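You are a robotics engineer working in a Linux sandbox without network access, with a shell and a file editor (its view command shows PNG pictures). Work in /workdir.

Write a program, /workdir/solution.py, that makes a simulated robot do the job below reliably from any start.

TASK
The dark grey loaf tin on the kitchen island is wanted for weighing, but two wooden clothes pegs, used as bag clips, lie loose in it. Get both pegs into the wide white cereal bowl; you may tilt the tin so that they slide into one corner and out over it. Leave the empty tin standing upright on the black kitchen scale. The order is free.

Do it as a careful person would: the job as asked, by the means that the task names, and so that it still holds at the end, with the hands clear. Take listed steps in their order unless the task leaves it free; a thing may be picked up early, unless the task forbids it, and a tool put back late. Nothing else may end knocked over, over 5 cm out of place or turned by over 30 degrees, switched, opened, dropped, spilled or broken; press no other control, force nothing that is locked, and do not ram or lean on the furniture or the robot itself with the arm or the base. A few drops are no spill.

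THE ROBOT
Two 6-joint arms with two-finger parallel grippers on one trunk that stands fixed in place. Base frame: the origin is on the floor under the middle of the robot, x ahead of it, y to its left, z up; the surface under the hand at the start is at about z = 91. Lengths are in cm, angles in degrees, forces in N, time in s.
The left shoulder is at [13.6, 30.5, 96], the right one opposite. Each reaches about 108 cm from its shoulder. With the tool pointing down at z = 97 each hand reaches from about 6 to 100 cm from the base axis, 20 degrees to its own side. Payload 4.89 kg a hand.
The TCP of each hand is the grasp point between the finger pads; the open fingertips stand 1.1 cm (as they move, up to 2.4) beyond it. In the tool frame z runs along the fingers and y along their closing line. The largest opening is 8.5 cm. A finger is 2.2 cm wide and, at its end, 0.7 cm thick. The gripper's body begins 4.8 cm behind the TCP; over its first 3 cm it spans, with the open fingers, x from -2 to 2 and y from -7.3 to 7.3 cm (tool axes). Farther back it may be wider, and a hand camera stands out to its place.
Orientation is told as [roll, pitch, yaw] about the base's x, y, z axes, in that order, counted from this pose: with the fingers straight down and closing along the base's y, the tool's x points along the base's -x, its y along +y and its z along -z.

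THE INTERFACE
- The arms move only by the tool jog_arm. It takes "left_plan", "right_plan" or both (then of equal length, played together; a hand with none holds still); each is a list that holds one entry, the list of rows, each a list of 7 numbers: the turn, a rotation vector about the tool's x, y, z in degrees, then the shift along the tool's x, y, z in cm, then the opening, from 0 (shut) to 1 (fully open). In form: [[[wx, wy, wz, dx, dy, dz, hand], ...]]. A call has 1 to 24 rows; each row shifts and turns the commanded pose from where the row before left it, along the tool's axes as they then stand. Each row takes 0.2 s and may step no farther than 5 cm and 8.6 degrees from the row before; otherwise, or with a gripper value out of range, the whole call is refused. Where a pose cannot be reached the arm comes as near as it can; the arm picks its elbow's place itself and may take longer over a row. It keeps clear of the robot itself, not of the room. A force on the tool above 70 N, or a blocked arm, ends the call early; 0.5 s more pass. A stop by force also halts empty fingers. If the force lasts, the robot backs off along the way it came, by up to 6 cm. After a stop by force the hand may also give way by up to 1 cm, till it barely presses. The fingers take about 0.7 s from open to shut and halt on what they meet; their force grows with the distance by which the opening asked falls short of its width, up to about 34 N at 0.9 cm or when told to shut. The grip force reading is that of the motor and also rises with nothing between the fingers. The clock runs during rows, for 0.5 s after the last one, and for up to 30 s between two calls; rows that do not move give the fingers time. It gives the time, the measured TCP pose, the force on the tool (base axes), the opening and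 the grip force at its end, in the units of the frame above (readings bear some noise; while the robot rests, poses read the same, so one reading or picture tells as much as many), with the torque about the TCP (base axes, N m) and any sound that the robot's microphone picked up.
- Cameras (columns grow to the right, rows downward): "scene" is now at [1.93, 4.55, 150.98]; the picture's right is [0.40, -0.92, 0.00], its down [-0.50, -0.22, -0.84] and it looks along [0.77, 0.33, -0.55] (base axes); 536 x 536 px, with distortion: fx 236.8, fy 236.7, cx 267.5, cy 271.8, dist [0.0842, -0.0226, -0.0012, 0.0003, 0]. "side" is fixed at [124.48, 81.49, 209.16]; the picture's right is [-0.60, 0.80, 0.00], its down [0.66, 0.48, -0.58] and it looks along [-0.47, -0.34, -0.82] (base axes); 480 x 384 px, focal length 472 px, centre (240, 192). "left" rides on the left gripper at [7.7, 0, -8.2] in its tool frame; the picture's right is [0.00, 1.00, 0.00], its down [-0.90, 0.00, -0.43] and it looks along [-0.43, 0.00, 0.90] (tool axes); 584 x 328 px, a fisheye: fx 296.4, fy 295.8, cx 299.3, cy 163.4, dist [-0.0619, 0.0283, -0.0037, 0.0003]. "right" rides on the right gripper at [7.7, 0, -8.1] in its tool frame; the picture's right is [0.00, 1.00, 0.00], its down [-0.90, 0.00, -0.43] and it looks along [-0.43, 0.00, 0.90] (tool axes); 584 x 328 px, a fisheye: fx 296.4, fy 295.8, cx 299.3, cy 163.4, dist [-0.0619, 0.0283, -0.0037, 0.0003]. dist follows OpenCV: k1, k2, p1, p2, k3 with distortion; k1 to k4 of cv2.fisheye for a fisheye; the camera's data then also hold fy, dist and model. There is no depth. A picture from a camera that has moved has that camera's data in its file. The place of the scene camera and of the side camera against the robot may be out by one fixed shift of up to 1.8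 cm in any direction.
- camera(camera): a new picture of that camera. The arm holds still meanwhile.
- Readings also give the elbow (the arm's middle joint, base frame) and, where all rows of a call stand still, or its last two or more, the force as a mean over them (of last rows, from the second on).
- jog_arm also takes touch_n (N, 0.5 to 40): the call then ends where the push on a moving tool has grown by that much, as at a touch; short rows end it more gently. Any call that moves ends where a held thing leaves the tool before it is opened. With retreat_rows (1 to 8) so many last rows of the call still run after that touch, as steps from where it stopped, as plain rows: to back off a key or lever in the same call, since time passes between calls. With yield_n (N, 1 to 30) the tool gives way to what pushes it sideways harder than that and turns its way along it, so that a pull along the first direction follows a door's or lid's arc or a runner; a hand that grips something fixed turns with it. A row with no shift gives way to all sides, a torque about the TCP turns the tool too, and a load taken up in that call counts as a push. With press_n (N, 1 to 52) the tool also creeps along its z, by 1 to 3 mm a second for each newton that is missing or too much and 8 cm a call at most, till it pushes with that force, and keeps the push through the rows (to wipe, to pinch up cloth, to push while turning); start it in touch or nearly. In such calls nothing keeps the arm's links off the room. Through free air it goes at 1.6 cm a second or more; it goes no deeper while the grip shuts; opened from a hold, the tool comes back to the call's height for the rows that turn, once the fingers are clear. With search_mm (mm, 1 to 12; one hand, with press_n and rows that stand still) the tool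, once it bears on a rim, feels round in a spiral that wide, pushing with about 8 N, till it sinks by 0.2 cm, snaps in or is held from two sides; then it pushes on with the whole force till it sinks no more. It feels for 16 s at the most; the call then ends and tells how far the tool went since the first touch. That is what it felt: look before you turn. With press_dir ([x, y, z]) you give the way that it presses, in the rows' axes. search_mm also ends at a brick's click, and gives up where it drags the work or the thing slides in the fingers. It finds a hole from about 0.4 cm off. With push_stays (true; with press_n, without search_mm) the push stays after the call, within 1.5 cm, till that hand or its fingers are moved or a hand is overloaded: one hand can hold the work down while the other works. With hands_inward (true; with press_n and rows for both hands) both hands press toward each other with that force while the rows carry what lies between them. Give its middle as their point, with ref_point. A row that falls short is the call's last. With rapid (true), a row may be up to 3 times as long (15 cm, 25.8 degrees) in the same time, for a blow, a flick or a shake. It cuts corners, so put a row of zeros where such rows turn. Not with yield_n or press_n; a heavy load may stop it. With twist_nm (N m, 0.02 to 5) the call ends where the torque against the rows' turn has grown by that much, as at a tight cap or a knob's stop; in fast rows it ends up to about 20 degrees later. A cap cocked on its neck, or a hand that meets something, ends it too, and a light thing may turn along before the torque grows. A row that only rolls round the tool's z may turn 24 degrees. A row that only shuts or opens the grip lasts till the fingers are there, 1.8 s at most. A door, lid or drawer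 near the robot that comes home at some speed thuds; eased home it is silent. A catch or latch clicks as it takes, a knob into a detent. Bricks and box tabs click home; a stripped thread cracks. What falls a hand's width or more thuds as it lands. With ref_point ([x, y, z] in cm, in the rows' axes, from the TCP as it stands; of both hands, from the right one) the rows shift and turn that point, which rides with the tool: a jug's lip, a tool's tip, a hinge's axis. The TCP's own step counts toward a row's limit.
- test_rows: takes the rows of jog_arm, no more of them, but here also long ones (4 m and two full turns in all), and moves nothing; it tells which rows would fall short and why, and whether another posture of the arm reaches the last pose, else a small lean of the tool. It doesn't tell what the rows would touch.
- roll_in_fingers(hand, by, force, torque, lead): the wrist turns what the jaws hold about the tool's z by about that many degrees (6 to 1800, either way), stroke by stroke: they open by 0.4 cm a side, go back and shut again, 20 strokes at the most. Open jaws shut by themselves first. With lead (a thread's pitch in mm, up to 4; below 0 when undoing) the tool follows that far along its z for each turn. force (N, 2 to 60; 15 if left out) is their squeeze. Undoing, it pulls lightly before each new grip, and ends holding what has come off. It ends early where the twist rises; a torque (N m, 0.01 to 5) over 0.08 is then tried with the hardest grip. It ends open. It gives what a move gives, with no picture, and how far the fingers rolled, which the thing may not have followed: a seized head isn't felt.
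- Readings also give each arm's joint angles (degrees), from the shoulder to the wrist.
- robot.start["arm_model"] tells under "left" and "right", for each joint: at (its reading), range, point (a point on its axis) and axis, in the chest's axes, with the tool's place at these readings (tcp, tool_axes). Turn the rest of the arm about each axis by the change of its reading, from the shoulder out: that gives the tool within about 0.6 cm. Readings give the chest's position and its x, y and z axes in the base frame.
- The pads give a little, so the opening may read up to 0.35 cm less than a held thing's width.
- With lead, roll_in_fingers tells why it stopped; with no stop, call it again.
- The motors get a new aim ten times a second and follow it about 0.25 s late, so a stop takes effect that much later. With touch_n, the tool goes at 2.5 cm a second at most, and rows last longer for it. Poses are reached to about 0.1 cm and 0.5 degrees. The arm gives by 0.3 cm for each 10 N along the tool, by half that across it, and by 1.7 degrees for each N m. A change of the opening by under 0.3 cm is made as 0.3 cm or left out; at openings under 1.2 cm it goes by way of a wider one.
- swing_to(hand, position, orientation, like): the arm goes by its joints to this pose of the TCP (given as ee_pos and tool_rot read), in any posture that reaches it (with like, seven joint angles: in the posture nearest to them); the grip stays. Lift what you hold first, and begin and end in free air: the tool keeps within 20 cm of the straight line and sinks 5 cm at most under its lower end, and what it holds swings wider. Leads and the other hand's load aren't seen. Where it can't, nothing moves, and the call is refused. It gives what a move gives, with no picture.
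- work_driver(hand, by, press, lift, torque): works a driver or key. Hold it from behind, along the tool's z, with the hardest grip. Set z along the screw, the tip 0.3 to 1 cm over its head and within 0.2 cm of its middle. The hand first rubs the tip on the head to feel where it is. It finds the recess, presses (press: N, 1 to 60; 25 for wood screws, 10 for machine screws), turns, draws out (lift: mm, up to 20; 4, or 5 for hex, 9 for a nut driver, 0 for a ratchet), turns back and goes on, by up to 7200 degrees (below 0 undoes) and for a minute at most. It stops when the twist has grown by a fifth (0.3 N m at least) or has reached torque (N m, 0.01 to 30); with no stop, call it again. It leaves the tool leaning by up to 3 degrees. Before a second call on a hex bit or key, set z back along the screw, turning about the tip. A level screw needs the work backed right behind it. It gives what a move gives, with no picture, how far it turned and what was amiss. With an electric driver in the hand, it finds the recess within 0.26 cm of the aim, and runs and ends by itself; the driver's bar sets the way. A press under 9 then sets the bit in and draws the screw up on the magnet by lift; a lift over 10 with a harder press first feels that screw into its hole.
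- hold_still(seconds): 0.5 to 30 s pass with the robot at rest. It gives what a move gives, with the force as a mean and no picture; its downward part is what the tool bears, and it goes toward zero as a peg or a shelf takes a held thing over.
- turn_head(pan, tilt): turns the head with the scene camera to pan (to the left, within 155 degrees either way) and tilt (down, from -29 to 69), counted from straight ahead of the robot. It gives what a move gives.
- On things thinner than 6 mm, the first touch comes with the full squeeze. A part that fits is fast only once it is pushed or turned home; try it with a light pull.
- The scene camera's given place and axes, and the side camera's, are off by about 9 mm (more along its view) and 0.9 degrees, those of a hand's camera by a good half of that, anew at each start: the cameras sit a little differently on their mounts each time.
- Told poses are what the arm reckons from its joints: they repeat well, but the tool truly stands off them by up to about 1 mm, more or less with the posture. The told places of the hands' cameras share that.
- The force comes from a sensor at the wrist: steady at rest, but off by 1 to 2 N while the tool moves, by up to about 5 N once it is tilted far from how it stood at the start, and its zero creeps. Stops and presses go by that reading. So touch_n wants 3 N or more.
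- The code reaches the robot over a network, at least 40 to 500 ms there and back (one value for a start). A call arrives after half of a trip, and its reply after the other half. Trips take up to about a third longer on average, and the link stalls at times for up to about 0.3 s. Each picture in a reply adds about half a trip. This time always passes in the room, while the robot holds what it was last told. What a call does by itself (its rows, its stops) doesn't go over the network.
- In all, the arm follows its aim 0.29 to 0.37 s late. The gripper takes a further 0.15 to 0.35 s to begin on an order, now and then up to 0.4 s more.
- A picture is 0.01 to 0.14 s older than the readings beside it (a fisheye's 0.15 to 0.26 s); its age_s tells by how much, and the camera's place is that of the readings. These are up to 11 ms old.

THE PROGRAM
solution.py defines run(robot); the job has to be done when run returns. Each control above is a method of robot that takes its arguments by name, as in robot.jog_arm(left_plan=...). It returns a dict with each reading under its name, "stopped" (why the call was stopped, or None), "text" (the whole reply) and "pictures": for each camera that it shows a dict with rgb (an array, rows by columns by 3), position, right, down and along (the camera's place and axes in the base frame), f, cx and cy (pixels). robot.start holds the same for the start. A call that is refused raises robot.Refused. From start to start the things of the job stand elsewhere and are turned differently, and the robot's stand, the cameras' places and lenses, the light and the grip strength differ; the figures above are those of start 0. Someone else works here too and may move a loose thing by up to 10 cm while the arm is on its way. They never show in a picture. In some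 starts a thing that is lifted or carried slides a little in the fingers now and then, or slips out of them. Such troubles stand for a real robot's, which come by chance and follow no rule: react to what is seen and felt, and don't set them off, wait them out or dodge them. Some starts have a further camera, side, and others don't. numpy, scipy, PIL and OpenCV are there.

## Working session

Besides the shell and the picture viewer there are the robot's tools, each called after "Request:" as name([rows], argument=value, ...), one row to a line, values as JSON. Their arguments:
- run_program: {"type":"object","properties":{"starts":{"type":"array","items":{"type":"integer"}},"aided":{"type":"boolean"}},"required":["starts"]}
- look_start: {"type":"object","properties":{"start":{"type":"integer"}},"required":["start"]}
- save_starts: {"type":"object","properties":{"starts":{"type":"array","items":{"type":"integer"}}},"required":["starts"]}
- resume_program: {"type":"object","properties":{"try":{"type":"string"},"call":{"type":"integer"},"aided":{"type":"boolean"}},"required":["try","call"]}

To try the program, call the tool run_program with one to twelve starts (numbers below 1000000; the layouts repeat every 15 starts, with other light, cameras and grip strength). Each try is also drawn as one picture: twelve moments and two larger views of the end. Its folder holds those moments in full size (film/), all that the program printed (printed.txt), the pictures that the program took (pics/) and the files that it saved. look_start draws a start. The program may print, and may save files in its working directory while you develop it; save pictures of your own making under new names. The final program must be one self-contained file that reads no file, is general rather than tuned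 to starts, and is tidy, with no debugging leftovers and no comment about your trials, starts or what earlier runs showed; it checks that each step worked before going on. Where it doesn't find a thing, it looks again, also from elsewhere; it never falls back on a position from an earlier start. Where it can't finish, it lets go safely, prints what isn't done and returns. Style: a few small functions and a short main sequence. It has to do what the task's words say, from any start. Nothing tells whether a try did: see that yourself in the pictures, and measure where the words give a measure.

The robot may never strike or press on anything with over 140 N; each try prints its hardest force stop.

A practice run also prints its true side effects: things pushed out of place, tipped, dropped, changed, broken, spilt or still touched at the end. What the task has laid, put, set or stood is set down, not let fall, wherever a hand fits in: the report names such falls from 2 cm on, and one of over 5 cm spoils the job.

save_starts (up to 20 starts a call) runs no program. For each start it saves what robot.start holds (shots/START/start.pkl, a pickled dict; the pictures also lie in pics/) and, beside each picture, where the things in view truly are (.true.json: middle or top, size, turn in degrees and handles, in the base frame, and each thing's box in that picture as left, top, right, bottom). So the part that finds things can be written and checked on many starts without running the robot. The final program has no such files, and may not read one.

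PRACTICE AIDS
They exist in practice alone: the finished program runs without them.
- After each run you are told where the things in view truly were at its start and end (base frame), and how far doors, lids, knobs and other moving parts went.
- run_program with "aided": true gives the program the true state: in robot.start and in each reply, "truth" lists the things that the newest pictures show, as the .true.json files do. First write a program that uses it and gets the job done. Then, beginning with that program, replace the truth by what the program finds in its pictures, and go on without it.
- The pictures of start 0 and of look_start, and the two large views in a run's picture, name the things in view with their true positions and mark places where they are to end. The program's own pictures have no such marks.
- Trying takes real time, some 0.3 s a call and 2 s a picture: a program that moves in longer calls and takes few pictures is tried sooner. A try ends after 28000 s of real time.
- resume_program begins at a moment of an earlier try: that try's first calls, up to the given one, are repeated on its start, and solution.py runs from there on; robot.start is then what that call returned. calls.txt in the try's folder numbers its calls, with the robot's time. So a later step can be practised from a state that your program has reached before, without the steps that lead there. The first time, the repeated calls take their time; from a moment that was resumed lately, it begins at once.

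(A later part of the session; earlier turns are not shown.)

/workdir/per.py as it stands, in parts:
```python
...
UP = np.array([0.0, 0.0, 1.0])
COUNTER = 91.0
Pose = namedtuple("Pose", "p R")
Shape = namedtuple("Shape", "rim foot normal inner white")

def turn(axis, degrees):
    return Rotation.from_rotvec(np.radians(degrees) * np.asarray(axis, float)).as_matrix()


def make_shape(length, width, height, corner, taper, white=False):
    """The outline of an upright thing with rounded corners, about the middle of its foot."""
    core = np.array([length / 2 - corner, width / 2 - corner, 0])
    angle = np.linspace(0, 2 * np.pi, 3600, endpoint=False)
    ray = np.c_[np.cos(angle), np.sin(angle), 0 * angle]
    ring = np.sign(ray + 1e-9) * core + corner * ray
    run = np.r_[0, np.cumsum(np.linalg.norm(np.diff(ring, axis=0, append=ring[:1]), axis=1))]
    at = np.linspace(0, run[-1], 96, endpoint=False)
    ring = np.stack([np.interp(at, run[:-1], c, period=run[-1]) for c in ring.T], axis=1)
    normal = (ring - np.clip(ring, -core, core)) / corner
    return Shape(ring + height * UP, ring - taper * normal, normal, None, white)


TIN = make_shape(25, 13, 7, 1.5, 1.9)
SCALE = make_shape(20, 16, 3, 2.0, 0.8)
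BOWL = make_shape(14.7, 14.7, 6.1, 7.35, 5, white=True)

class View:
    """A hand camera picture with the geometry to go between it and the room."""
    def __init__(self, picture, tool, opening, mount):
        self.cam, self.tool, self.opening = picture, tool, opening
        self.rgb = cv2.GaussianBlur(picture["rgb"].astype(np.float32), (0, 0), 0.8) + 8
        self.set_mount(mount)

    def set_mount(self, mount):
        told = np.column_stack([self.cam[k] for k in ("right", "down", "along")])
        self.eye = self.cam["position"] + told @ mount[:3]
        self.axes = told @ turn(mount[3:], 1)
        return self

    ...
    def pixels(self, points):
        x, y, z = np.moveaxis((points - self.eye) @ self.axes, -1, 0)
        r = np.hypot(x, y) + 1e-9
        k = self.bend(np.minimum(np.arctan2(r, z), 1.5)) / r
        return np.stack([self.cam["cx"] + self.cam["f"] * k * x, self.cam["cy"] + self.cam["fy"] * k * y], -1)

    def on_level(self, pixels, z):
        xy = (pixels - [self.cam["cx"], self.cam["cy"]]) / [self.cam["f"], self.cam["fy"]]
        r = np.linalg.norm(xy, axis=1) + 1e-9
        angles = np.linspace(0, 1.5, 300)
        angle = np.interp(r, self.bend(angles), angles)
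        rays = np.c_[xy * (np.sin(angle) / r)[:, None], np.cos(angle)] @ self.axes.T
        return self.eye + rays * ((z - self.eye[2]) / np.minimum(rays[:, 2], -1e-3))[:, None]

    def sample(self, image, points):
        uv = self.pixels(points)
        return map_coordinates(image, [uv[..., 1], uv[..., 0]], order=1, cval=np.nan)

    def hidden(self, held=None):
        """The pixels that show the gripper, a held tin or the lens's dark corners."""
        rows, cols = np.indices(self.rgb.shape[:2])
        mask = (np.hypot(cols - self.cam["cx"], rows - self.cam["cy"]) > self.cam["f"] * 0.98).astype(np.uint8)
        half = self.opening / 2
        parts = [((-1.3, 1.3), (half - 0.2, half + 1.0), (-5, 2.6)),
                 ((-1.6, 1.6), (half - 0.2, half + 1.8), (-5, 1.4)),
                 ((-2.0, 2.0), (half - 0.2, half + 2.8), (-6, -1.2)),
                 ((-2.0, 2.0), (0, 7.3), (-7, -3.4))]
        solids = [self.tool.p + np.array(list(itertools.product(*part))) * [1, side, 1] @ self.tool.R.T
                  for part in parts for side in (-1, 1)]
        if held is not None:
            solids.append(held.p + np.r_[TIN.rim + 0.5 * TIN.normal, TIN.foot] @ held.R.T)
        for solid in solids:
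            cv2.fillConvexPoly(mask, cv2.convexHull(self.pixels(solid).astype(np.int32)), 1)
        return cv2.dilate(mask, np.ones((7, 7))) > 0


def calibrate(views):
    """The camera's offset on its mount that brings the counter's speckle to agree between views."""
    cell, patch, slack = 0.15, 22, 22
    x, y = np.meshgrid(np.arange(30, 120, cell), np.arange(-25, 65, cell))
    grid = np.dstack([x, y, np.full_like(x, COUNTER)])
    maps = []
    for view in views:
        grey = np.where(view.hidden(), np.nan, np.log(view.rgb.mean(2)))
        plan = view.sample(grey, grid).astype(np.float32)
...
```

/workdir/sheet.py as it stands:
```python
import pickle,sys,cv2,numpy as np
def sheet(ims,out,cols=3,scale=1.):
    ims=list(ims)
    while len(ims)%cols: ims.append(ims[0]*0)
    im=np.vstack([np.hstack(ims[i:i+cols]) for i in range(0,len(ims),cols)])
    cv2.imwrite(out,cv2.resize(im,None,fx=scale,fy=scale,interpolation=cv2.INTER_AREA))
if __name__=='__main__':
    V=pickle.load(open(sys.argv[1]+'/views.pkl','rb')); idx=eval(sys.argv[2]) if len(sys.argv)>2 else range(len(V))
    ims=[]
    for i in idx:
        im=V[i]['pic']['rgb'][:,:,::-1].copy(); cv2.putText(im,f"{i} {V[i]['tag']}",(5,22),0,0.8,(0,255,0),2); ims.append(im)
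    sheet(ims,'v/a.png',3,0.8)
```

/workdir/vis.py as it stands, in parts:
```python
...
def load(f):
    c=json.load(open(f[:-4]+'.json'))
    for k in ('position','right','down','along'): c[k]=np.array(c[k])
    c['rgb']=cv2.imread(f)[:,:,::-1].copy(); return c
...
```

View /workdir/v/a.png

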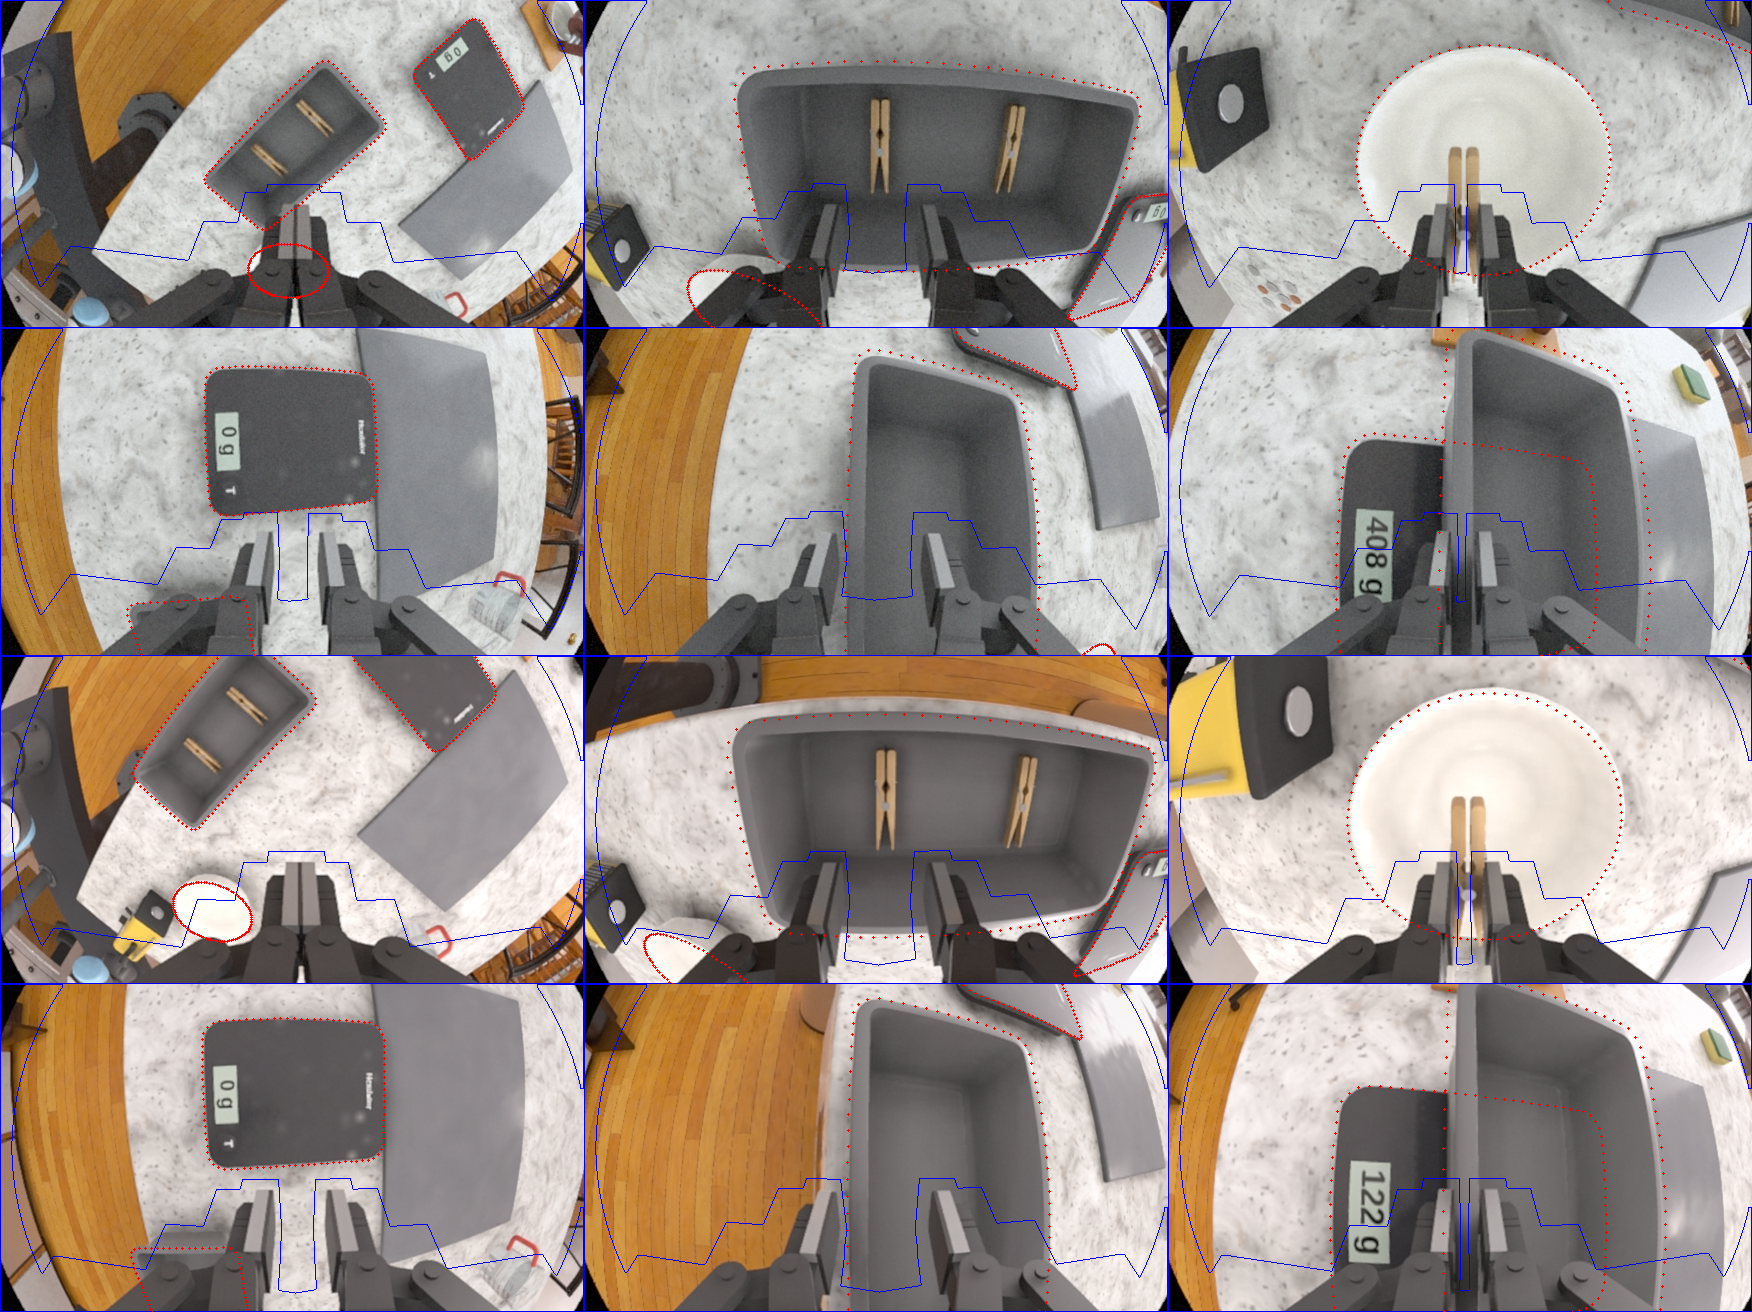

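```bash
cd /workdir; python3 - <<'E'
s=open('per.py').read()
i=s.index('def calibrate')
s=s[:i]
s=s.replace('''        parts = [((-1.3, 1.3), (half - 0.2, half + 1.0), (-5, 2.6)),
                 ((-1.6, 1.6), (half - 0.2, half + 1.8), (-5, 1.4)),
                 ((-2.0, 2.0), (half - 0.2, half + 2.8), (-6, -1.2)),
                 ((-2.0, 2.0), (0, 7.3), (-7, -3.4))]''','''        parts = [((-1.1, 1.1), (half - 0.1, half + 1.5), (-5, 2.4)),
                 ((-1.6, 1.6), (half - 0.1, half + 2.8), (-6, -1.4)),
                 ((-1.8, 1.8), (0, 7.3), (-7, -4.0))]''')
s=s.replace('''        self.set_mount(mount)

''','''        top, least = self.rgb.max(2), self.rgb.min(2)
        self.set_mount(mount)
        greyish = (least > 0.7 * top) & ~self.hidden()
        bright = greyish & (top >= np.percentile(top[greyish], 70))
        self.rgb /= np.median(self.rgb[bright], axis=0)

''',1)
s+='''def speckle_map(view, grid):
    """The fine pattern of the bare counter on a level grid; NaN where something else is seen."""
    soft = cv2.GaussianBlur(view.rgb, (0, 0), 3)
    bare = (soft.min(2) > 0.55) & (soft.min(2) > 0.8 * soft.max(2)) & ~view.hidden()
    plan = view.sample(np.where(bare, np.log(view.rgb.mean(2)), np.nan), grid)
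    known = np.isfinite(plan) & (np.linalg.norm(grid - view.eye, axis=2) < 1.6 * (view.eye[2] - COUNTER))
    plan, weight = np.where(known, plan, 0).astype(np.float32), known.astype(np.float32)
    fine, coarse = (cv2.GaussianBlur(plan, (0, 0), s) / (cv2.GaussianBlur(weight, (0, 0), s) + 1e-6) for s in (1, 8))
    return np.where(known, np.clip(fine - coarse, -0.15, 0.15), np.nan)


def calibrate(views):
    """The camera's offset on its mount that brings the counter's speckle to agree between views."""
    half, slack = 18, 22
    x, y = np.meshgrid(np.arange(25, 130, 0.15), np.arange(-30, 75, 0.15))
    grid = np.dstack([x, y, np.full_like(x, COUNTER)])
    pairs = []
    for (a, map_a), (b, map_b) in itertools.combinations([(v, speckle_map(v, grid)) for v in views], 2):
        both, map_b, found = np.isfinite(map_a + map_b), np.nan_to_num(map_b), []
        for i, j in itertools.product(range(half + slack, len(grid) - half - slack, half), repeat=2):
            piece, area = (np.s_[i - r:i + r + 1, j - r:j + r + 1] for r in (half, half + slack))
            if both[piece].mean() > 0.9:
                fit = cv2.matchTemplate(map_b[area], np.nan_to_num(map_a[piece]), cv2.TM_CCOEFF_NORMED)
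                _, match, _, (dj, di) = cv2.minMaxLoc(fit)
                if match > 0.55:
                    found.append([a.pixels(grid[i, j]), b.pixels(grid[i + di - slack, j + dj - slack])])
        if found:
            pairs.append((a, b, np.array(found)))

    def misfit(mount):
        gaps = [(a.set_mount(mount).on_level(uv[:, 0], COUNTER)
                 - b.set_mount(mount).on_level(uv[:, 1], COUNTER)).ravel() for a, b, uv in pairs]
        return np.concatenate(gaps + [0.1 * mount])

    rough = least_squares(misfit, np.zeros(6), loss="soft_l1", f_scale=0.2).x
    mount = least_squares(misfit, rough, loss="cauchy", f_scale=0.1).x
    global DBG; r=misfit(mount)[:-6].reshape(-1,3); DBG=(len(r),float(np.mean(np.linalg.norm(r,axis=1)<0.25).round(2)))
    for view in views:
        view.set_mount(mount)
    return mount


def outline_evidence(view, shape, shade, places, turns, gap):
    """For each trial pose and outline point: 1 for a clear edge, 0 for none, NaN where unseen."""
    outward = shape.normal @ turns.transpose(0, 2, 1)
    rim, foot = (places[:, None] + points @ turns.transpose(0, 2, 1) for points in (shape.rim, shape.foot))
    facing = np.cross(np.cross(outward, rim - foot), rim - foot)
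    wall_shows = np.sum((rim - view.eye) * facing, axis=-1, keepdims=True) > 0
    edge = np.where(wall_shows & (not shape.white), foot, rim)
    step = view.sample(shade, edge + gap * outward) - view.sample(shade, edge - gap * outward)
    return np.tanh(step / (0.1 if shape.white else 0.3))


def fit_outline(view, shape, guess, spread, held=None):
    """The pose near a guess where the outline fits best, with the share of it that fits and that is seen."""
    shade = -np.log(view.rgb.min(2)) if shape.white else np.log(view.rgb.max(2))
    shade[view.hidden(held)] = np.nan
    rng = np.random.default_rng(0)
    spread = np.array(spread, float)
    jitter = np.minimum(spread / 2, [1, 1, 0.5, 3, 3, 6])
    count = int(np.clip(np.prod(np.maximum(1, 1.2 * spread / (jitter + 1e-9))), 600, 40000))
    trials = rng.uniform(-1, 1, (count, 6)) * spread
    for shrink in 0.75 ** np.arange(12):
        turns = Rotation.from_rotvec(trials[:, 3:], degrees=True).as_matrix() @ guess.R
        places = guess.p + trials[:, :3]
        few = shape._replace(rim=shape.rim[::3], foot=shape.foot[::3], normal=shape.normal[::3]) if shrink == 1 else shape
        evidence = outline_evidence(view, few, shade, places, turns, max(0.25, 1.2 * shrink))
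        order = np.argsort(-np.nansum(evidence, axis=1))[:30]
        best, pose = evidence[order[0]], Pose(places[order[0]], turns[order[0]])
        trials = np.r_[trials[order], np.repeat(trials[order], 15, 0) + rng.normal(size=(450, 6)) * jitter * shrink]
    seen = np.isfinite(best)
    return pose, np.nansum(best) / max(1, seen.sum()), seen.mean()
'''
open('per.py','w').write(s)
E
cat > t1.py <<'E'
import pickle,glob,time,per
from per import *
np.set_printoptions(suppress=True,precision=2,linewidth=200)
M={}
for d in sorted(glob.glob('runs/00[67]*')):
    V=pickle.load(open(d+'/views.pkl','rb'))
    mk=lambda v,m=np.zeros(6):View(v['pic'],Pose(*v['pose']),v['opening'],m)
    t=time.time(); m=calibrate([mk(v) for v in V[:4]]); dbg=per.DBG; t=time.time()-t
    m2=calibrate([mk(v,m) for v in V[:6]+[V[16]]]); dbg2=per.DBG
    m3=calibrate([mk(v,m2) for v in V if v['tag'] in('survey','bowl','scale','end','tin','pregrasp10','overbowl')])
    print(d[-7:],m3,m-m3,m2-m3,dbg,dbg2,round(t,1)); M[d]=m2
pickle.dump(M,open('mounts.pkl','wb'))
E
python3 t1.py
cat > t2.py <<'E'
import pickle,glob,time,per,collections
from per import *
np.set_printoptions(suppress=True,precision=2,linewidth=200)
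M=pickle.load(open('mounts.pkl','rb')); res=collections.defaultdict(list); rng=np.random.default_rng(1)
for d in sorted(M):
    V=pickle.load(open(d+'/views.pkl','rb'))
    for v in V:
        w=View(v['pic'],Pose(*v['pose']),v['opening'],M[d])
        for n,S,h,dy,tags in (('loaf tin',TIN,3.5,0,('tin','overpeg','pregrasp10','pregrasp','end')),('cereal bowl',BOWL,3.1,0,('bowl','overbowl','placed')),('kitchen scale',SCALE,1.5,90,('scale',))):
            if v['tag'] not in tags: continue
            t=v['truth'][n][0]; R=turn(UP,t['yaw']+dy); p=np.array(t['centre'])-h*UP
            g=Pose(p+rng.uniform(-4,4,3)*[1,1,0],turn(UP,rng.uniform(-15,15))@R)
            t0=time.time(); P,q,seen=fit_outline(w,S,g,[11,11,0,0,0,0 if S.white else 45]); t0=time.time()-t0
            e=R.T@(P.p-p); a=Rotation.from_matrix(P.R@R.T).as_rotvec(degrees=True)[2]*(not S.white)
            res[v['tag']].append([e[0],e[1],a,q,seen,t0])
for k,r in res.items():
    r=np.array(r); print(k,len(r),'mean',r.mean(0),'maxerr',np.abs(r[:,:3]).max(0),'min q,seen',r[:,3:5].min(0))
E
python3 t2.py
```

```text
start12 [ 0.19  0.34 -0.28 -0.52  0.3   0.27] [ 0.02  0.02  0.02  0.01 -0.01  0.01] [ 0.01  0.01  0.01  0.   -0.01  0.  ] (592, 0.83) (1137, 0.79) 0.7
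_start7 [-0.42 -0.72  0.84 -0.69  0.23  0.38] [ 0.03 -0.01 -0.04 -0.01 -0.03  0.02] [ 0.02 -0.   -0.03 -0.   -0.02  0.01] (510, 0.89) (1451, 0.85) 0.6
_start1 [ 0.11 -0.06 -0.57  0.22  0.15 -0.29] [ 0.01  0.05  0.    0.05 -0.   -0.02] [ 0.01  0.03  0.01  0.03 -0.01 -0.01] (316, 0.85) (1056, 0.82) 0.6
start10 [-0.2   0.2   0.16 -0.66 -0.01 -0.14] [ 0.05  0.11 -0.01  0.11 -0.04  0.05] [ 0.01  0.01 -0.    0.01 -0.01  0.01] (393, 0.75) (921, 0.76) 0.6
start11 [ 0.33  0.18 -0.56 -0.2  -0.08 -0.53] [-0.03  0.02 -0.03  0.02  0.03 -0.02] [-0.01  0.01 -0.01  0.    0.01 -0.01] (449, 0.83) (1080, 0.84) 0.5
start13 [-0.2   0.28 -0.11 -0.12 -0.04 -0.88] [ 0.01  0.04 -0.    0.03 -0.01 -0.01] [ 0.01  0.01 -0.01  0.01 -0.01 -0.  ] (409, 0.79) (957, 0.78) 0.6
start14 [ 0.33  0.16  0.55 -0.26 -0.38  0.22] [ 0.02  0.02  0.01  0.02 -0.02 -0.02] [ 0.01  0.01 -0.    0.01 -0.01 -0.01] (433, 0.86) (1014, 0.86) 0.6
_start2 [ 0.15 -0.36 -0.09  0.07  0.1   0.25] [ 0.02  0.03 -0.01  0.03 -0.02 -0.03] [ 0.    0.01 -0.02  0.01 -0.01 -0.02] (477, 0.91) (1250, 0.89) 0.6
_start3 [ 0.36  0.92  0.61 -0.39  0.29  0.64] [ 0.02  0.07 -0.    0.06 -0.02  0.01] [ 0.02  0.05 -0.01  0.04 -0.02  0.01] (517, 0.86) (929, 0.77) 0.7
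_start4 [ 0.1   0.25 -1.81  0.14  0.14 -0.72] [0.   0.03 0.02 0.03 0.02 0.02] [ 0.01 -0.   -0.01 -0.    0.01  0.02] (444, 0.71) (998, 0.75) 0.6
_start5 [-0.42  0.06 -0.25 -0.89 -0.31 -0.  ] [ 0.    0.01 -0.03  0.01  0.01  0.01] [ 0.01  0.   -0.02  0.    0.    0.  ] (395, 0.84) (987, 0.81) 0.6
_start6 [ 0.1   0.04  1.87  0.3  -0.97 -0.15] [ 0.01  0.01 -0.01  0.01 -0.02  0.01] [ 0.01  0.01 -0.    0.01 -0.01  0.01] (450, 0.84) (1072, 0.81) 0.6
_start8 [ 0.23  0.61 -1.57  0.1   0.25 -0.15] [ 0.    0.07  0.02  0.07 -0.    0.  ] [ 0.    0.05  0.02  0.05 -0.01  0.  ] (410, 0.78) (883, 0.76) 0.6
_start9 [-0.1  -0.11  0.67 -0.05  0.3   0.16] [ 0.02  0.02  0.01  0.02 -0.01  0.02] [ 0.01  0.   -0.    0.   -0.    0.01] (450, 0.81) (1118, 0.81) 0.6
bowl 14 mean [-0.05 -0.03  0.    0.93  1.    0.13] maxerr [0.23 0.27 0.  ] min q,seen [0.79 1.  ]
tin 56 mean [ 0.04 -0.07 -0.04  0.87  1.    0.14] maxerr [0.19 0.22 0.53] min q,seen [0.77 1.  ]
overpeg 28 mean [ 0.37 -0.09  0.28  0.73  0.77  0.15] maxerr [1.03 0.86 1.11] min q,seen [0.62 0.6 ]
overbowl 28 mean [-0.17 -0.77  0.    0.81  0.74  0.14] maxerr [9.77 9.58 0.  ] min q,seen [0.34 0.66]
placed 28 mean [ 1.19 -0.47  0.    0.79  0.8   0.14] maxerr [17.97  9.28  0.  ] min q,seen [0.31 0.73]
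scale 14 mean [-0.02 -0.06  0.01  0.91  0.99  0.14] maxerr [0.19 0.18 0.98] min q,seen [0.85 0.93]
pregrasp10 14 mean [ 0.76 -0.12  0.26  0.86  0.55  0.14] maxerr [0.98 0.27 1.35] min q,seen [0.78 0.52]
pregrasp 14 mean [ 0.76 -0.06  0.85  0.85  0.53  0.14] maxerr [1.06 0.21 1.88] min q,seen [0.75 0.51]
end 14 mean [ 0.19 -0.81 -0.07  0.65  0.79  0.14] maxerr [0.85 0.94 0.99] min q,seen [0.53 0.68]
```

```bash
cd /workdir; cat > t3.py <<'E'
import pickle,per,collections
from per import *
from sheet import sheet
np.set_printoptions(suppress=True,precision=2,linewidth=220)
M=pickle.load(open('mounts.pkl','rb')); res=collections.defaultdict(list); off=np.arange(-1.4,1.01,0.2); ims=[]
for d in sorted(M):
    V=pickle.load(open(d+'/views.pkl','rb'))
    for v in V:
        w=View(v['pic'],Pose(*v['pose']),v['opening'],M[d]); L=np.log(w.rgb.mean(2)); L[w.hidden()]=np.nan
        for n,S,h,dy,tags in (('loaf tin',TIN,3.5,0,('tin','pregrasp')),('cereal bowl',BOWL,3.1,0,('bowl','overbowl')),('kitchen scale',SCALE,1.5,90,('scale',))):
            if v['tag'] not in tags: continue
            t=v['truth'][n][0]; R=turn(UP,t['yaw']+dy); p=np.array(t['centre'])-h*UP
            pr=w.sample(L,p+(S.rim[:,None]+off[:,None]*S.normal[:,None])@R.T)
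            for nm,k in (('+x',S.normal[:,0]>.95),('-x',S.normal[:,0]<-.95),('+y',S.normal[:,1]>.95),('-y',S.normal[:,1]<-.95),('corner',abs(S.normal[:,:2]).min(1)>.5)):
                if S.white: nm='all'; k=k|True
                res[v['tag'],nm].append(pr[k])
            if v['tag']=='overbowl':
                P,q,seen=fit_outline(w,S,Pose(p+[2,2,0],R),[11,11,0,0,0,0])
                if q<0.7:
                    im=v['pic']['rgb'][:,:,::-1].copy()
                    for x in w.pixels(P.p+S.rim): cv2.circle(im,tuple(np.round(x).astype(int).tolist()),1,(0,0,255),-1)
                    cv2.putText(im,'%s %.2f'%(d[-7:],q),(5,22),0,0.8,(0,255,0),2); ims.append(im)
import warnings; warnings.simplefilter('ignore')
print(' '*18,off)
for k,r in res.items(): print('%-18s'%(' '.join(k)),np.nanmedian(np.concatenate(r),0))
sheet(ims[:6],'v/a.png',3,.8)
E
python3 t3.py
```

```text
                   [-1.4 -1.2 -1.  -0.8 -0.6 -0.4 -0.2 -0.   0.2  0.4  0.6  0.8  1. ]
bowl all           [ 0.    0.    0.01  0.03  0.04  0.06  0.07  0.03 -0.15 -0.23 -0.22 -0.21 -0.19]
tin +x             [-0.95 -0.92 -0.89 -0.82 -0.78 -0.79 -0.7  -0.32 -0.15 -0.13 -0.12 -0.12 -0.12]
tin -x             [-1.26 -1.23 -1.19 -0.93 -0.67 -0.59 -0.46 -0.2  -0.08 -0.07 -0.08 -0.09 -0.09]
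tin +y             [-1.16 -1.15 -1.12 -0.89 -0.69 -0.65 -0.52 -0.22 -0.08 -0.07 -0.07 -0.06 -0.05]
tin -y             [-1.22 -1.09 -1.01 -0.86 -0.78 -0.79 -0.8  -0.6  -0.41 -0.38 -0.34 -0.31 -0.29]
tin corner         [-1.26 -1.23 -1.06 -0.79 -0.72 -0.71 -0.46 -0.16 -0.1  -0.11 -0.1  -0.1  -0.09]
overbowl all       [-0.04 -0.04 -0.04 -0.02  0.01  0.04  0.05  0.01 -0.2  -0.25 -0.24 -0.22 -0.2 ]
scale +x           [-1.13 -1.14 -1.15 -1.15 -1.16 -1.14 -1.04 -0.87 -0.78 -0.76 -0.73 -0.71 -0.69]
scale -x           [-1.13 -1.14 -1.19 -1.28 -1.27 -1.27 -1.12 -0.62 -0.4  -0.37 -0.34 -0.29 -0.27]
scale +y           [-1.18 -1.17 -1.17 -1.17 -1.17 -1.13 -0.79 -0.37 -0.23 -0.21 -0.18 -0.16 -0.14]
scale -y           [-1.23 -1.23 -1.23 -1.23 -1.23 -1.23 -1.1  -0.64 -0.41 -0.37 -0.34 -0.33 -0.31]
scale corner       [-1.2  -1.2  -1.21 -1.21 -1.21 -1.16 -0.97 -0.68 -0.5  -0.5  -0.54 -0.53 -0.54]
pregrasp +x        [nan nan nan nan nan nan nan nan nan nan nan nan nan]
pregrasp -x        [-1.15 -1.12 -1.08 -0.77 -0.52 -0.39 -0.3  -0.23 -0.25 -0.28 -0.35 -0.42 -0.47]
pregrasp +y        [-1.09 -1.08 -1.06 -0.9  -0.64 -0.57 -0.42 -0.13 -0.03 -0.02 -0.01 -0.01 -0.  ]
pregrasp -y        [-1.16 -1.18 -1.17 -0.88 -0.77 -0.8  -0.84 -0.78 -0.61 -0.56 -0.47 -0.42 -0.35]
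pregrasp corner    [-1.19 -1.15 -0.99 -0.68 -0.56 -0.35 -0.23 -0.17 -0.21 -0.24 -0.26 -0.29 -0.3 ]
```

View /workdir/v/a.png

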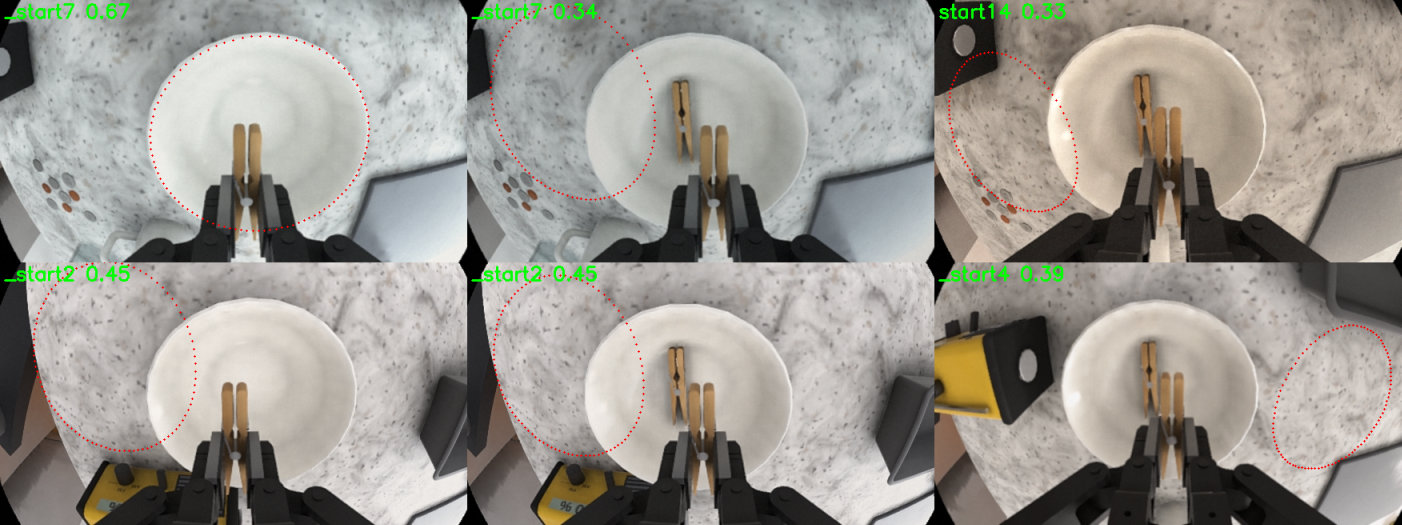

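```bash
cd /workdir; python3 - <<'E'
s=open('per.py').read()
s=s.replace('Shape = namedtuple("Shape", "rim foot normal inner white")','Shape = namedtuple("Shape", "rim foot normal white")')
s=s.replace('def make_shape(length, width, height, corner, taper, white=False):','def make_shape(length, width, height, corner, taper, flange=0, white=False):')
s=s.replace('''    return Shape(ring + height * UP, ring - taper * normal, normal, None, white)
''','''    rim, foot = ring + height * UP, ring - taper * normal
    if flange:
        inner = rim - flange * normal
        rim, foot, normal = np.r_[rim, inner], np.r_[foot, inner], np.r_[normal, normal]
    return Shape(rim, foot, normal, white)
''')
s=s.replace('make_shape(25, 13, 7, 1.5, 1.9)','make_shape(24.8, 12.8, 7, 1.5, 1.8, flange=0.7)').replace('make_shape(20, 16, 3, 2.0, 0.8)','make_shape(19.9, 15.8, 3, 2.0, 0.8)').replace('make_shape(14.7, 14.7, 6.1, 7.35, 5, white=True)','make_shape(14.9, 14.9, 6.1, 7.45, 5, white=True)')
i=s.index('def outline_evidence')
s=s[:i]+'''def edge_evidence(view, shape, shade, places, turns, gap, every):
    """For each trial pose and outline point: 1 for a clear edge, 0 for none, NaN where unseen."""
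    rim, foot, outward = (part[::every] @ turns.transpose(0, 2, 1) for part in shape[:3])
    wall = rim - foot
    edge = rim + places[:, None]
    if not shape.white:
        wall_shows = np.sum((edge - view.eye) * np.cross(np.cross(outward, wall), wall), axis=-1) > 0
        edge = edge - wall * wall_shows[..., None]
    step = view.sample(shade, edge + gap * outward) - view.sample(shade, edge - gap * outward)
    return np.maximum(np.tanh(step / (0.2 if shape.white else 0.3)), -0.3)


def fit_outline(view, shape, guess, spread, held=None):
    """The pose near a guess where the outline fits best, with the share of it that fits and that is seen."""
    shade = np.log(view.rgb.max(2))
    if shape.white:
        size = int(2.2 * view.cam["f"] / (view.eye[2] - COUNTER)) | 1
        disc = cv2.getStructuringElement(cv2.MORPH_ELLIPSE, (size, size))
        least = view.rgb.min(2)
        shade = -np.log(least * cv2.morphologyEx(least, cv2.MORPH_OPEN, disc))
    shade[view.hidden(held)] = np.nan
    rng = np.random.default_rng(0)
    spread = np.array(spread, float)
    jitter = np.minimum(spread / 2, [1, 1, 0.5, 3, 3, 6])
    count = int(np.clip(np.prod(np.maximum(1, 2 * spread / (jitter + 1e-9))), 3000, 40000))
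    trials = rng.uniform(-1, 1, (count, 6)) * spread
    for stage in range(12):
        shrink = 0.75 ** stage
        turns = Rotation.from_rotvec(trials[:, 3:], degrees=True).as_matrix() @ guess.R
        places = guess.p + trials[:, :3]
        evidence = edge_evidence(view, shape, shade, places, turns, max(0.2, shrink), 1 if stage else 5)
        order = np.argsort(-np.nansum(evidence, axis=1))[:30]
        best, pose = evidence[order[0]], Pose(places[order[0]], turns[order[0]])
        trials = np.r_[trials[order], np.repeat(trials[order], 15, 0) + rng.normal(size=(450, 6)) * jitter * shrink]
    seen = np.isfinite(best)
    return pose, np.nansum(best) / max(1, seen.sum()), seen.mean()
'''
open('per.py','w').write(s)
E
python3 t2.py
cat > t4.py <<'E'
import pickle,glob,time,per,collections
from per import *
np.set_printoptions(suppress=True,precision=2,linewidth=200)
M=pickle.load(open('mounts.pkl','rb')); res=collections.defaultdict(list)
for d in sorted(M):
    V=pickle.load(open(d+'/views.pkl','rb')); line=[]
    for v in V:
        w=View(v['pic'],Pose(*v['pose']),v['opening'],M[d]); T=v['truth']; tool=w.tool
        if v['tag']=='gripped':
            t=T['loaf tin'][0]; R=turn(UP,t['yaw']); rel=Pose(tool.R.T@(np.array(t['centre'])-3.5*UP-tool.p),tool.R.T@R)
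        if v['tag'] in('held','midway','overscale'):
            t=T['loaf tin'][0]; g=Pose(tool.p+tool.R@rel.p,tool.R@rel.R)
            P,q,seen=fit_outline(w,TIN,g,[2,2,2,10,10,4])
            e=P.p+3.5*P.R[:,2]-t['centre']; tilt=np.degrees(np.arccos(P.R[2,2])); low=(P.p+TIN.foot[:96]@P.R.T)[:,2].min()
            res[v['tag']].append([*(R.T@e),tilt-t['tilt'],q,seen])
            if t['tilt']>3: line.append('%s %.1f/%d q%.2f'%(e,tilt,t['tilt'],q))
            if v['tag']=='overscale':
                t=T['kitchen scale'][0]; Rs=turn(UP,t['yaw']+90); p=np.array(t['centre'])-1.5*UP
                S,q,seen=fit_outline(w,SCALE,Pose(p+[1,-1,0],Rs),[4,4,0,0,0,10],held=P)
                res['scale under'].append([*(Rs.T@(S.p-p)),Rotation.from_matrix(S.R@Rs.T).as_rotvec(degrees=True)[2],q,seen])
    if line: print(d[-7:],line)
for k,r in res.items():
    r=np.array(r); print(k,len(r),'mean',r.mean(0),'maxerr',np.abs(r[:,:4]).max(0),'min q,seen',r[:,4:].min(0))
E
python3 t4.py
```

```text
bowl 14 mean [-0.02 -0.02  0.    0.89  1.    0.1 ] maxerr [0.19 0.19 0.  ] min q,seen [0.74 1.  ]
tin 56 mean [-0.01 -0.01 -0.06  0.79  1.    0.31] maxerr [0.13 0.11 0.43] min q,seen [0.7 1. ]
overpeg 28 mean [ 0.01 -0.03  0.08  0.72  0.78  0.31] maxerr [0.69 0.14 0.44] min q,seen [0.65 0.76]
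overbowl 28 mean [ 0.35 -0.06  0.    0.82  0.72  0.12] maxerr [10.57  1.    0.  ] min q,seen [0.3  0.66]
placed 28 mean [ 1.53 -0.02  0.    0.79  0.79  0.11] maxerr [17.99  1.1   0.  ] min q,seen [0.29 0.73]
scale 14 mean [-0.02 -0.08  0.03  0.9   1.    0.15] maxerr [0.18 0.19 0.99] min q,seen [0.84 0.94]
pregrasp10 14 mean [0.12 0.03 0.5  0.8  0.59 0.31] maxerr [0.28 0.15 0.94] min q,seen [0.74 0.57]
pregrasp 14 mean [ 0.16 -0.01 -0.15  0.72  0.58  0.32] maxerr [0.39 0.09 0.62] min q,seen [0.68 0.56]
end 14 mean [ 0.05 -0.21 -0.82  0.5   0.83  0.31] maxerr [ 0.4   1.99 12.18] min q,seen [0.34 0.74]
_start1 ['[ 1.02  0.35 -0.89] 4.3/4 q0.64', '[ 1.15  2.37 -0.49] 13.6/5 q0.53']
start13 ['[ 1.12  0.77 -0.45] 6.2/4 q0.66', '[ 1.9   0.14 -1.75] 2.9/4 q0.60']
start14 ['[ 0.06 -0.32 -0.24] 5.2/6 q0.71', '[ 1.26  0.86 -0.48] 6.5/5 q0.61', '[ 2.43  0.48 -1.81] 5.7/5 q0.57']
_start9 ['[ 1.35  0.71 -0.71] 3.6/4 q0.56']
held 14 mean [-0.71  0.33 -0.39  2.57  0.69  0.45] maxerr [1.33 0.87 1.05 4.58] min q,seen [0.63 0.39]
midway 14 mean [-1.33  0.78 -0.86  2.8   0.58  0.47] maxerr [ 2.65  2.81  2.66 10.48] min q,seen [0.45 0.38]
overscale 14 mean [-1.45  0.91 -1.    2.3   0.59  0.49] maxerr [2.49 2.44 1.81 8.72] min q,seen [0.53 0.38]
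scale under 14 mean [ 0.01 -0.1   0.   -0.83  0.98  0.26] maxerr [0.14 0.36 0.   2.74] min q,seen [0.93 0.23]
```

```bash
cd /workdir; cat > t3.py <<'E'
import pickle,per,collections
from per import *
from sheet import sheet
M=pickle.load(open('mounts.pkl','rb')); ims=[]
for d in sorted(M):
    V=pickle.load(open(d+'/views.pkl','rb'))
    for v in V:
        if v['tag'] not in('overbowl','placed'): continue
        w=View(v['pic'],Pose(*v['pose']),v['opening'],M[d]); S=BOWL
        t=v['truth']['cereal bowl'][0]; R=np.eye(3); p=np.array(t['centre'])-3.1*UP
        P,q,seen=fit_outline(w,S,Pose(p+[2,2,0],R),[11,11,0,0,0,0]); P2,q2,s2=fit_outline(w,S,Pose(p,R),[.2,.2,0,0,0,0])
        if np.linalg.norm(P.p-p)>0.6:
            print(d,v['tag'],q,seen,q2,s2)
            size = int(2.2 * w.cam["f"] / (w.eye[2] - COUNTER)) | 1; disc = cv2.getStructuringElement(cv2.MORPH_ELLIPSE, (size, size))
            sh=cv2.morphologyEx(w.rgb.min(2), cv2.MORPH_OPEN, disc)
            im=v['pic']['rgb'][:,:,::-1].copy(); im2=np.dstack([np.clip(sh*200,0,255).astype(np.uint8)]*3)
            for x in w.pixels(P.p+S.rim): cv2.circle(im,tuple(np.round(x).astype(int).tolist()),1,(0,0,255),-1)
            ims+=[im,im2]
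sheet(ims[:8],'v/a.png',4,.6)
E
python3 t3.py
```

```text
runs/006_start7 placed 0.2888116041819255 1.0 0.7050068195049579 0.8125
runs/006_start7 overbowl 0.29551895459493 1.0 0.7439935014054582 0.7708333333333334
runs/006_start7 placed 0.3015379508336385 1.0 0.7531951023982122 0.8125
runs/007_start2 overbowl 0.377731720606486 1.0 0.8040374755859375 0.7291666666666666
```

View /workdir/v/a.png

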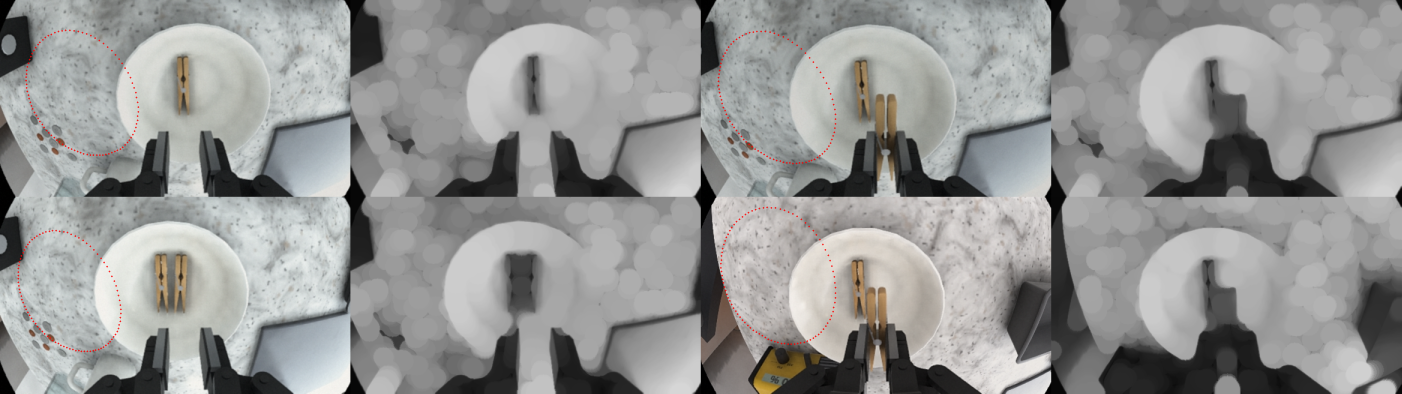

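```bash
cd /workdir; python3 - <<'E'
s=open('per.py').read()
i=s.index('def edge_evidence')
s=s[:i]+'''def shading(view, shape):
    """A picture in which the thing is darker than what lies round it."""
    if not shape.white:
        return np.log(view.rgb.max(2)) / 0.3
    size = int(2.2 * view.cam["f"] / (view.eye[2] - COUNTER)) | 1
    least = view.rgb.min(2)
    smooth = cv2.morphologyEx(least, cv2.MORPH_OPEN, cv2.getStructuringElement(cv2.MORPH_ELLIPSE, (size, size)))
    cream = np.clip(cv2.GaussianBlur(np.log(view.rgb[..., 1] / view.rgb[..., 2]), (0, 0), 1.5), -0.03, 0.08)
    return -(np.log(least * smooth) + 3 * cream) / 0.25


def edge_evidence(view, shape, shade, places, turns, gap, every=1):
    """For each trial pose and outline point: 1 for a clear edge, 0 for none, NaN where unseen."""
    rim, foot, outward = (part[::every] @ turns.transpose(0, 2, 1) for part in shape[:3])
    wall = rim - foot
    edge = rim + places[:, None]
    if not shape.white:
        wall_shows = np.sum((edge - view.eye) * np.cross(np.cross(outward, wall), wall), axis=-1) > 0
        edge = edge - wall * wall_shows[..., None]
    step = np.tanh(view.sample(shade, edge + gap * outward) - view.sample(shade, edge - gap * outward))
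    return np.maximum(step, FLIP * step if len(shape.rim)>100 and gap<0.5 else -0.3)

FLIP=-0.5
def fit_outline(view, shape, guess, spread, in_hand=False, held=None):
    """The pose near a guess where the outline fits best, with the share of it that fits and that is seen."""
    shade = shading(view, shape)
    shade[view.hidden(held)] = np.nan
    pivot = guess.R.T @ (view.tool.p - guess.p) if in_hand else np.zeros(3)

    def judge(trials, gap, every=1):
        turns = guess.R @ Rotation.from_rotvec(trials[:, 3:], degrees=True).as_matrix()
        places = guess.p + (trials[:, :3] + pivot) @ guess.R.T - turns @ pivot
        evidence = edge_evidence(view, shape, shade, places, turns, gap, every)
        return np.nan_to_num(evidence, nan=0.55 * in_hand).mean(1), evidence, places, turns

    rng = np.random.default_rng(0)
    spread, gap = np.array(spread, float), 0.6 if shape.white else 1.0
    jitter = np.minimum(spread / 2, gap * np.array([1, 1, 0.5, 3, 3, 6]))
    count = int(np.clip(np.prod(np.maximum(1, 2 * spread / (jitter + 1e-9))), 3000, 40000))
    trials = rng.uniform(-1, 1, (count, 6)) * spread
    trials = trials[np.argsort(-judge(trials, gap, len(shape.rim) // 40 | 1)[0])]
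    best = trials[np.sort(np.unique(trials[:, :3] // (2.5 * jitter[:3] + 1e-9), axis=0, return_index=True)[1])]
    for shrink in 0.78 ** np.arange(12):
        best = best[:max(2, int(30 * shrink)), None]
        steps = rng.normal(size=(len(best), 400 // len(best), 6)) * jitter * shrink
        trials = np.clip(np.concatenate([best, best + steps], axis=1), -spread, spread)
        scores = judge(trials.reshape(-1, 6), max(0.2, gap * shrink))[0].reshape(len(best), -1)
        best = trials[np.arange(len(best)), scores.argmax(1)][np.argsort(-scores.max(1))]
    _, (evidence,), (place,), (rotation,) = judge(best[:1], 0.25)
    seen = np.isfinite(evidence)
    return Pose(place, rotation), np.nansum(evidence) / max(1, seen.sum()), seen.mean()
'''
open('per.py','w').write(s)
E
python3 t2.py; sed -i 's/fit_outline(w,TIN,g,\[2,2,2,10,10,4\])/fit_outline(w,TIN,g,[2.5,0.5,1.5,10,10,3],True)/' t4.py; python3 t4.py
```

```text
bowl 14 mean [-0.01 -0.02  0.    0.87  1.    0.12] maxerr [0.17 0.17 0.  ] min q,seen [0.74 1.  ]
tin 56 mean [-0.   -0.01 -0.06  0.82  1.    0.34] maxerr [0.14 0.11 0.37] min q,seen [0.74 1.  ]
overpeg 28 mean [-0.02 -0.02  0.01  0.78  0.78  0.35] maxerr [0.13 0.12 0.43] min q,seen [0.74 0.74]
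overbowl 28 mean [-0.02 -0.03  0.    0.79  0.71  0.13] maxerr [0.25 0.2  0.  ] min q,seen [0.71 0.66]
placed 28 mean [-0.02 -0.02  0.    0.79  0.76  0.12] maxerr [0.24 0.18 0.  ] min q,seen [0.69 0.73]
scale 14 mean [-0.02 -0.08  0.03  0.92  0.99  0.19] maxerr [0.19 0.2  0.97] min q,seen [0.86 0.93]
pregrasp10 14 mean [0.08 0.04 0.56 0.83 0.59 0.34] maxerr [0.25 0.15 1.04] min q,seen [0.78 0.55]
pregrasp 14 mean [0.05 0.01 0.13 0.77 0.58 0.34] maxerr [0.41 0.13 1.08] min q,seen [0.73 0.55]
end 14 mean [ 0.04  0.03 -0.08  0.65  0.82  0.35] maxerr [0.24 0.14 0.64] min q,seen [0.59 0.71]
_start1 ['[ 0.44 -0.13 -0.33] 3.9/4 q0.69', '[-0.28 -0.1   0.08] 5.3/5 q0.67']
start13 ['[ 0.54  0.15 -0.28] 2.9/4 q0.71', '[ 0.6   0.11 -0.41] 3.3/4 q0.70']
start14 ['[ 0.54  0.25 -0.24] 4.7/6 q0.80', '[ 0.41  0.3  -0.11] 4.4/5 q0.71', '[ 0.64  0.25 -0.29] 3.5/5 q0.68']
_start9 ['[0.03 0.04 0.08] 3.0/4 q0.69']
held 14 mean [-0.13  0.01  0.02  0.72  0.81  0.41] maxerr [0.56 0.45 0.61 3.75] min q,seen [0.78 0.37]
midway 14 mean [-0.13  0.07 -0.02  0.41  0.7   0.42] maxerr [0.57 0.4  0.36 3.35] min q,seen [0.66 0.35]
overscale 14 mean [-0.13  0.09 -0.03  0.4   0.71  0.43] maxerr [0.63 0.47 0.41 2.53] min q,seen [0.67 0.34]
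scale under 14 mean [ 0.01 -0.1   0.   -0.66  1.    0.25] maxerr [0.17 0.23 0.   2.39] min q,seen [1.   0.22]
```

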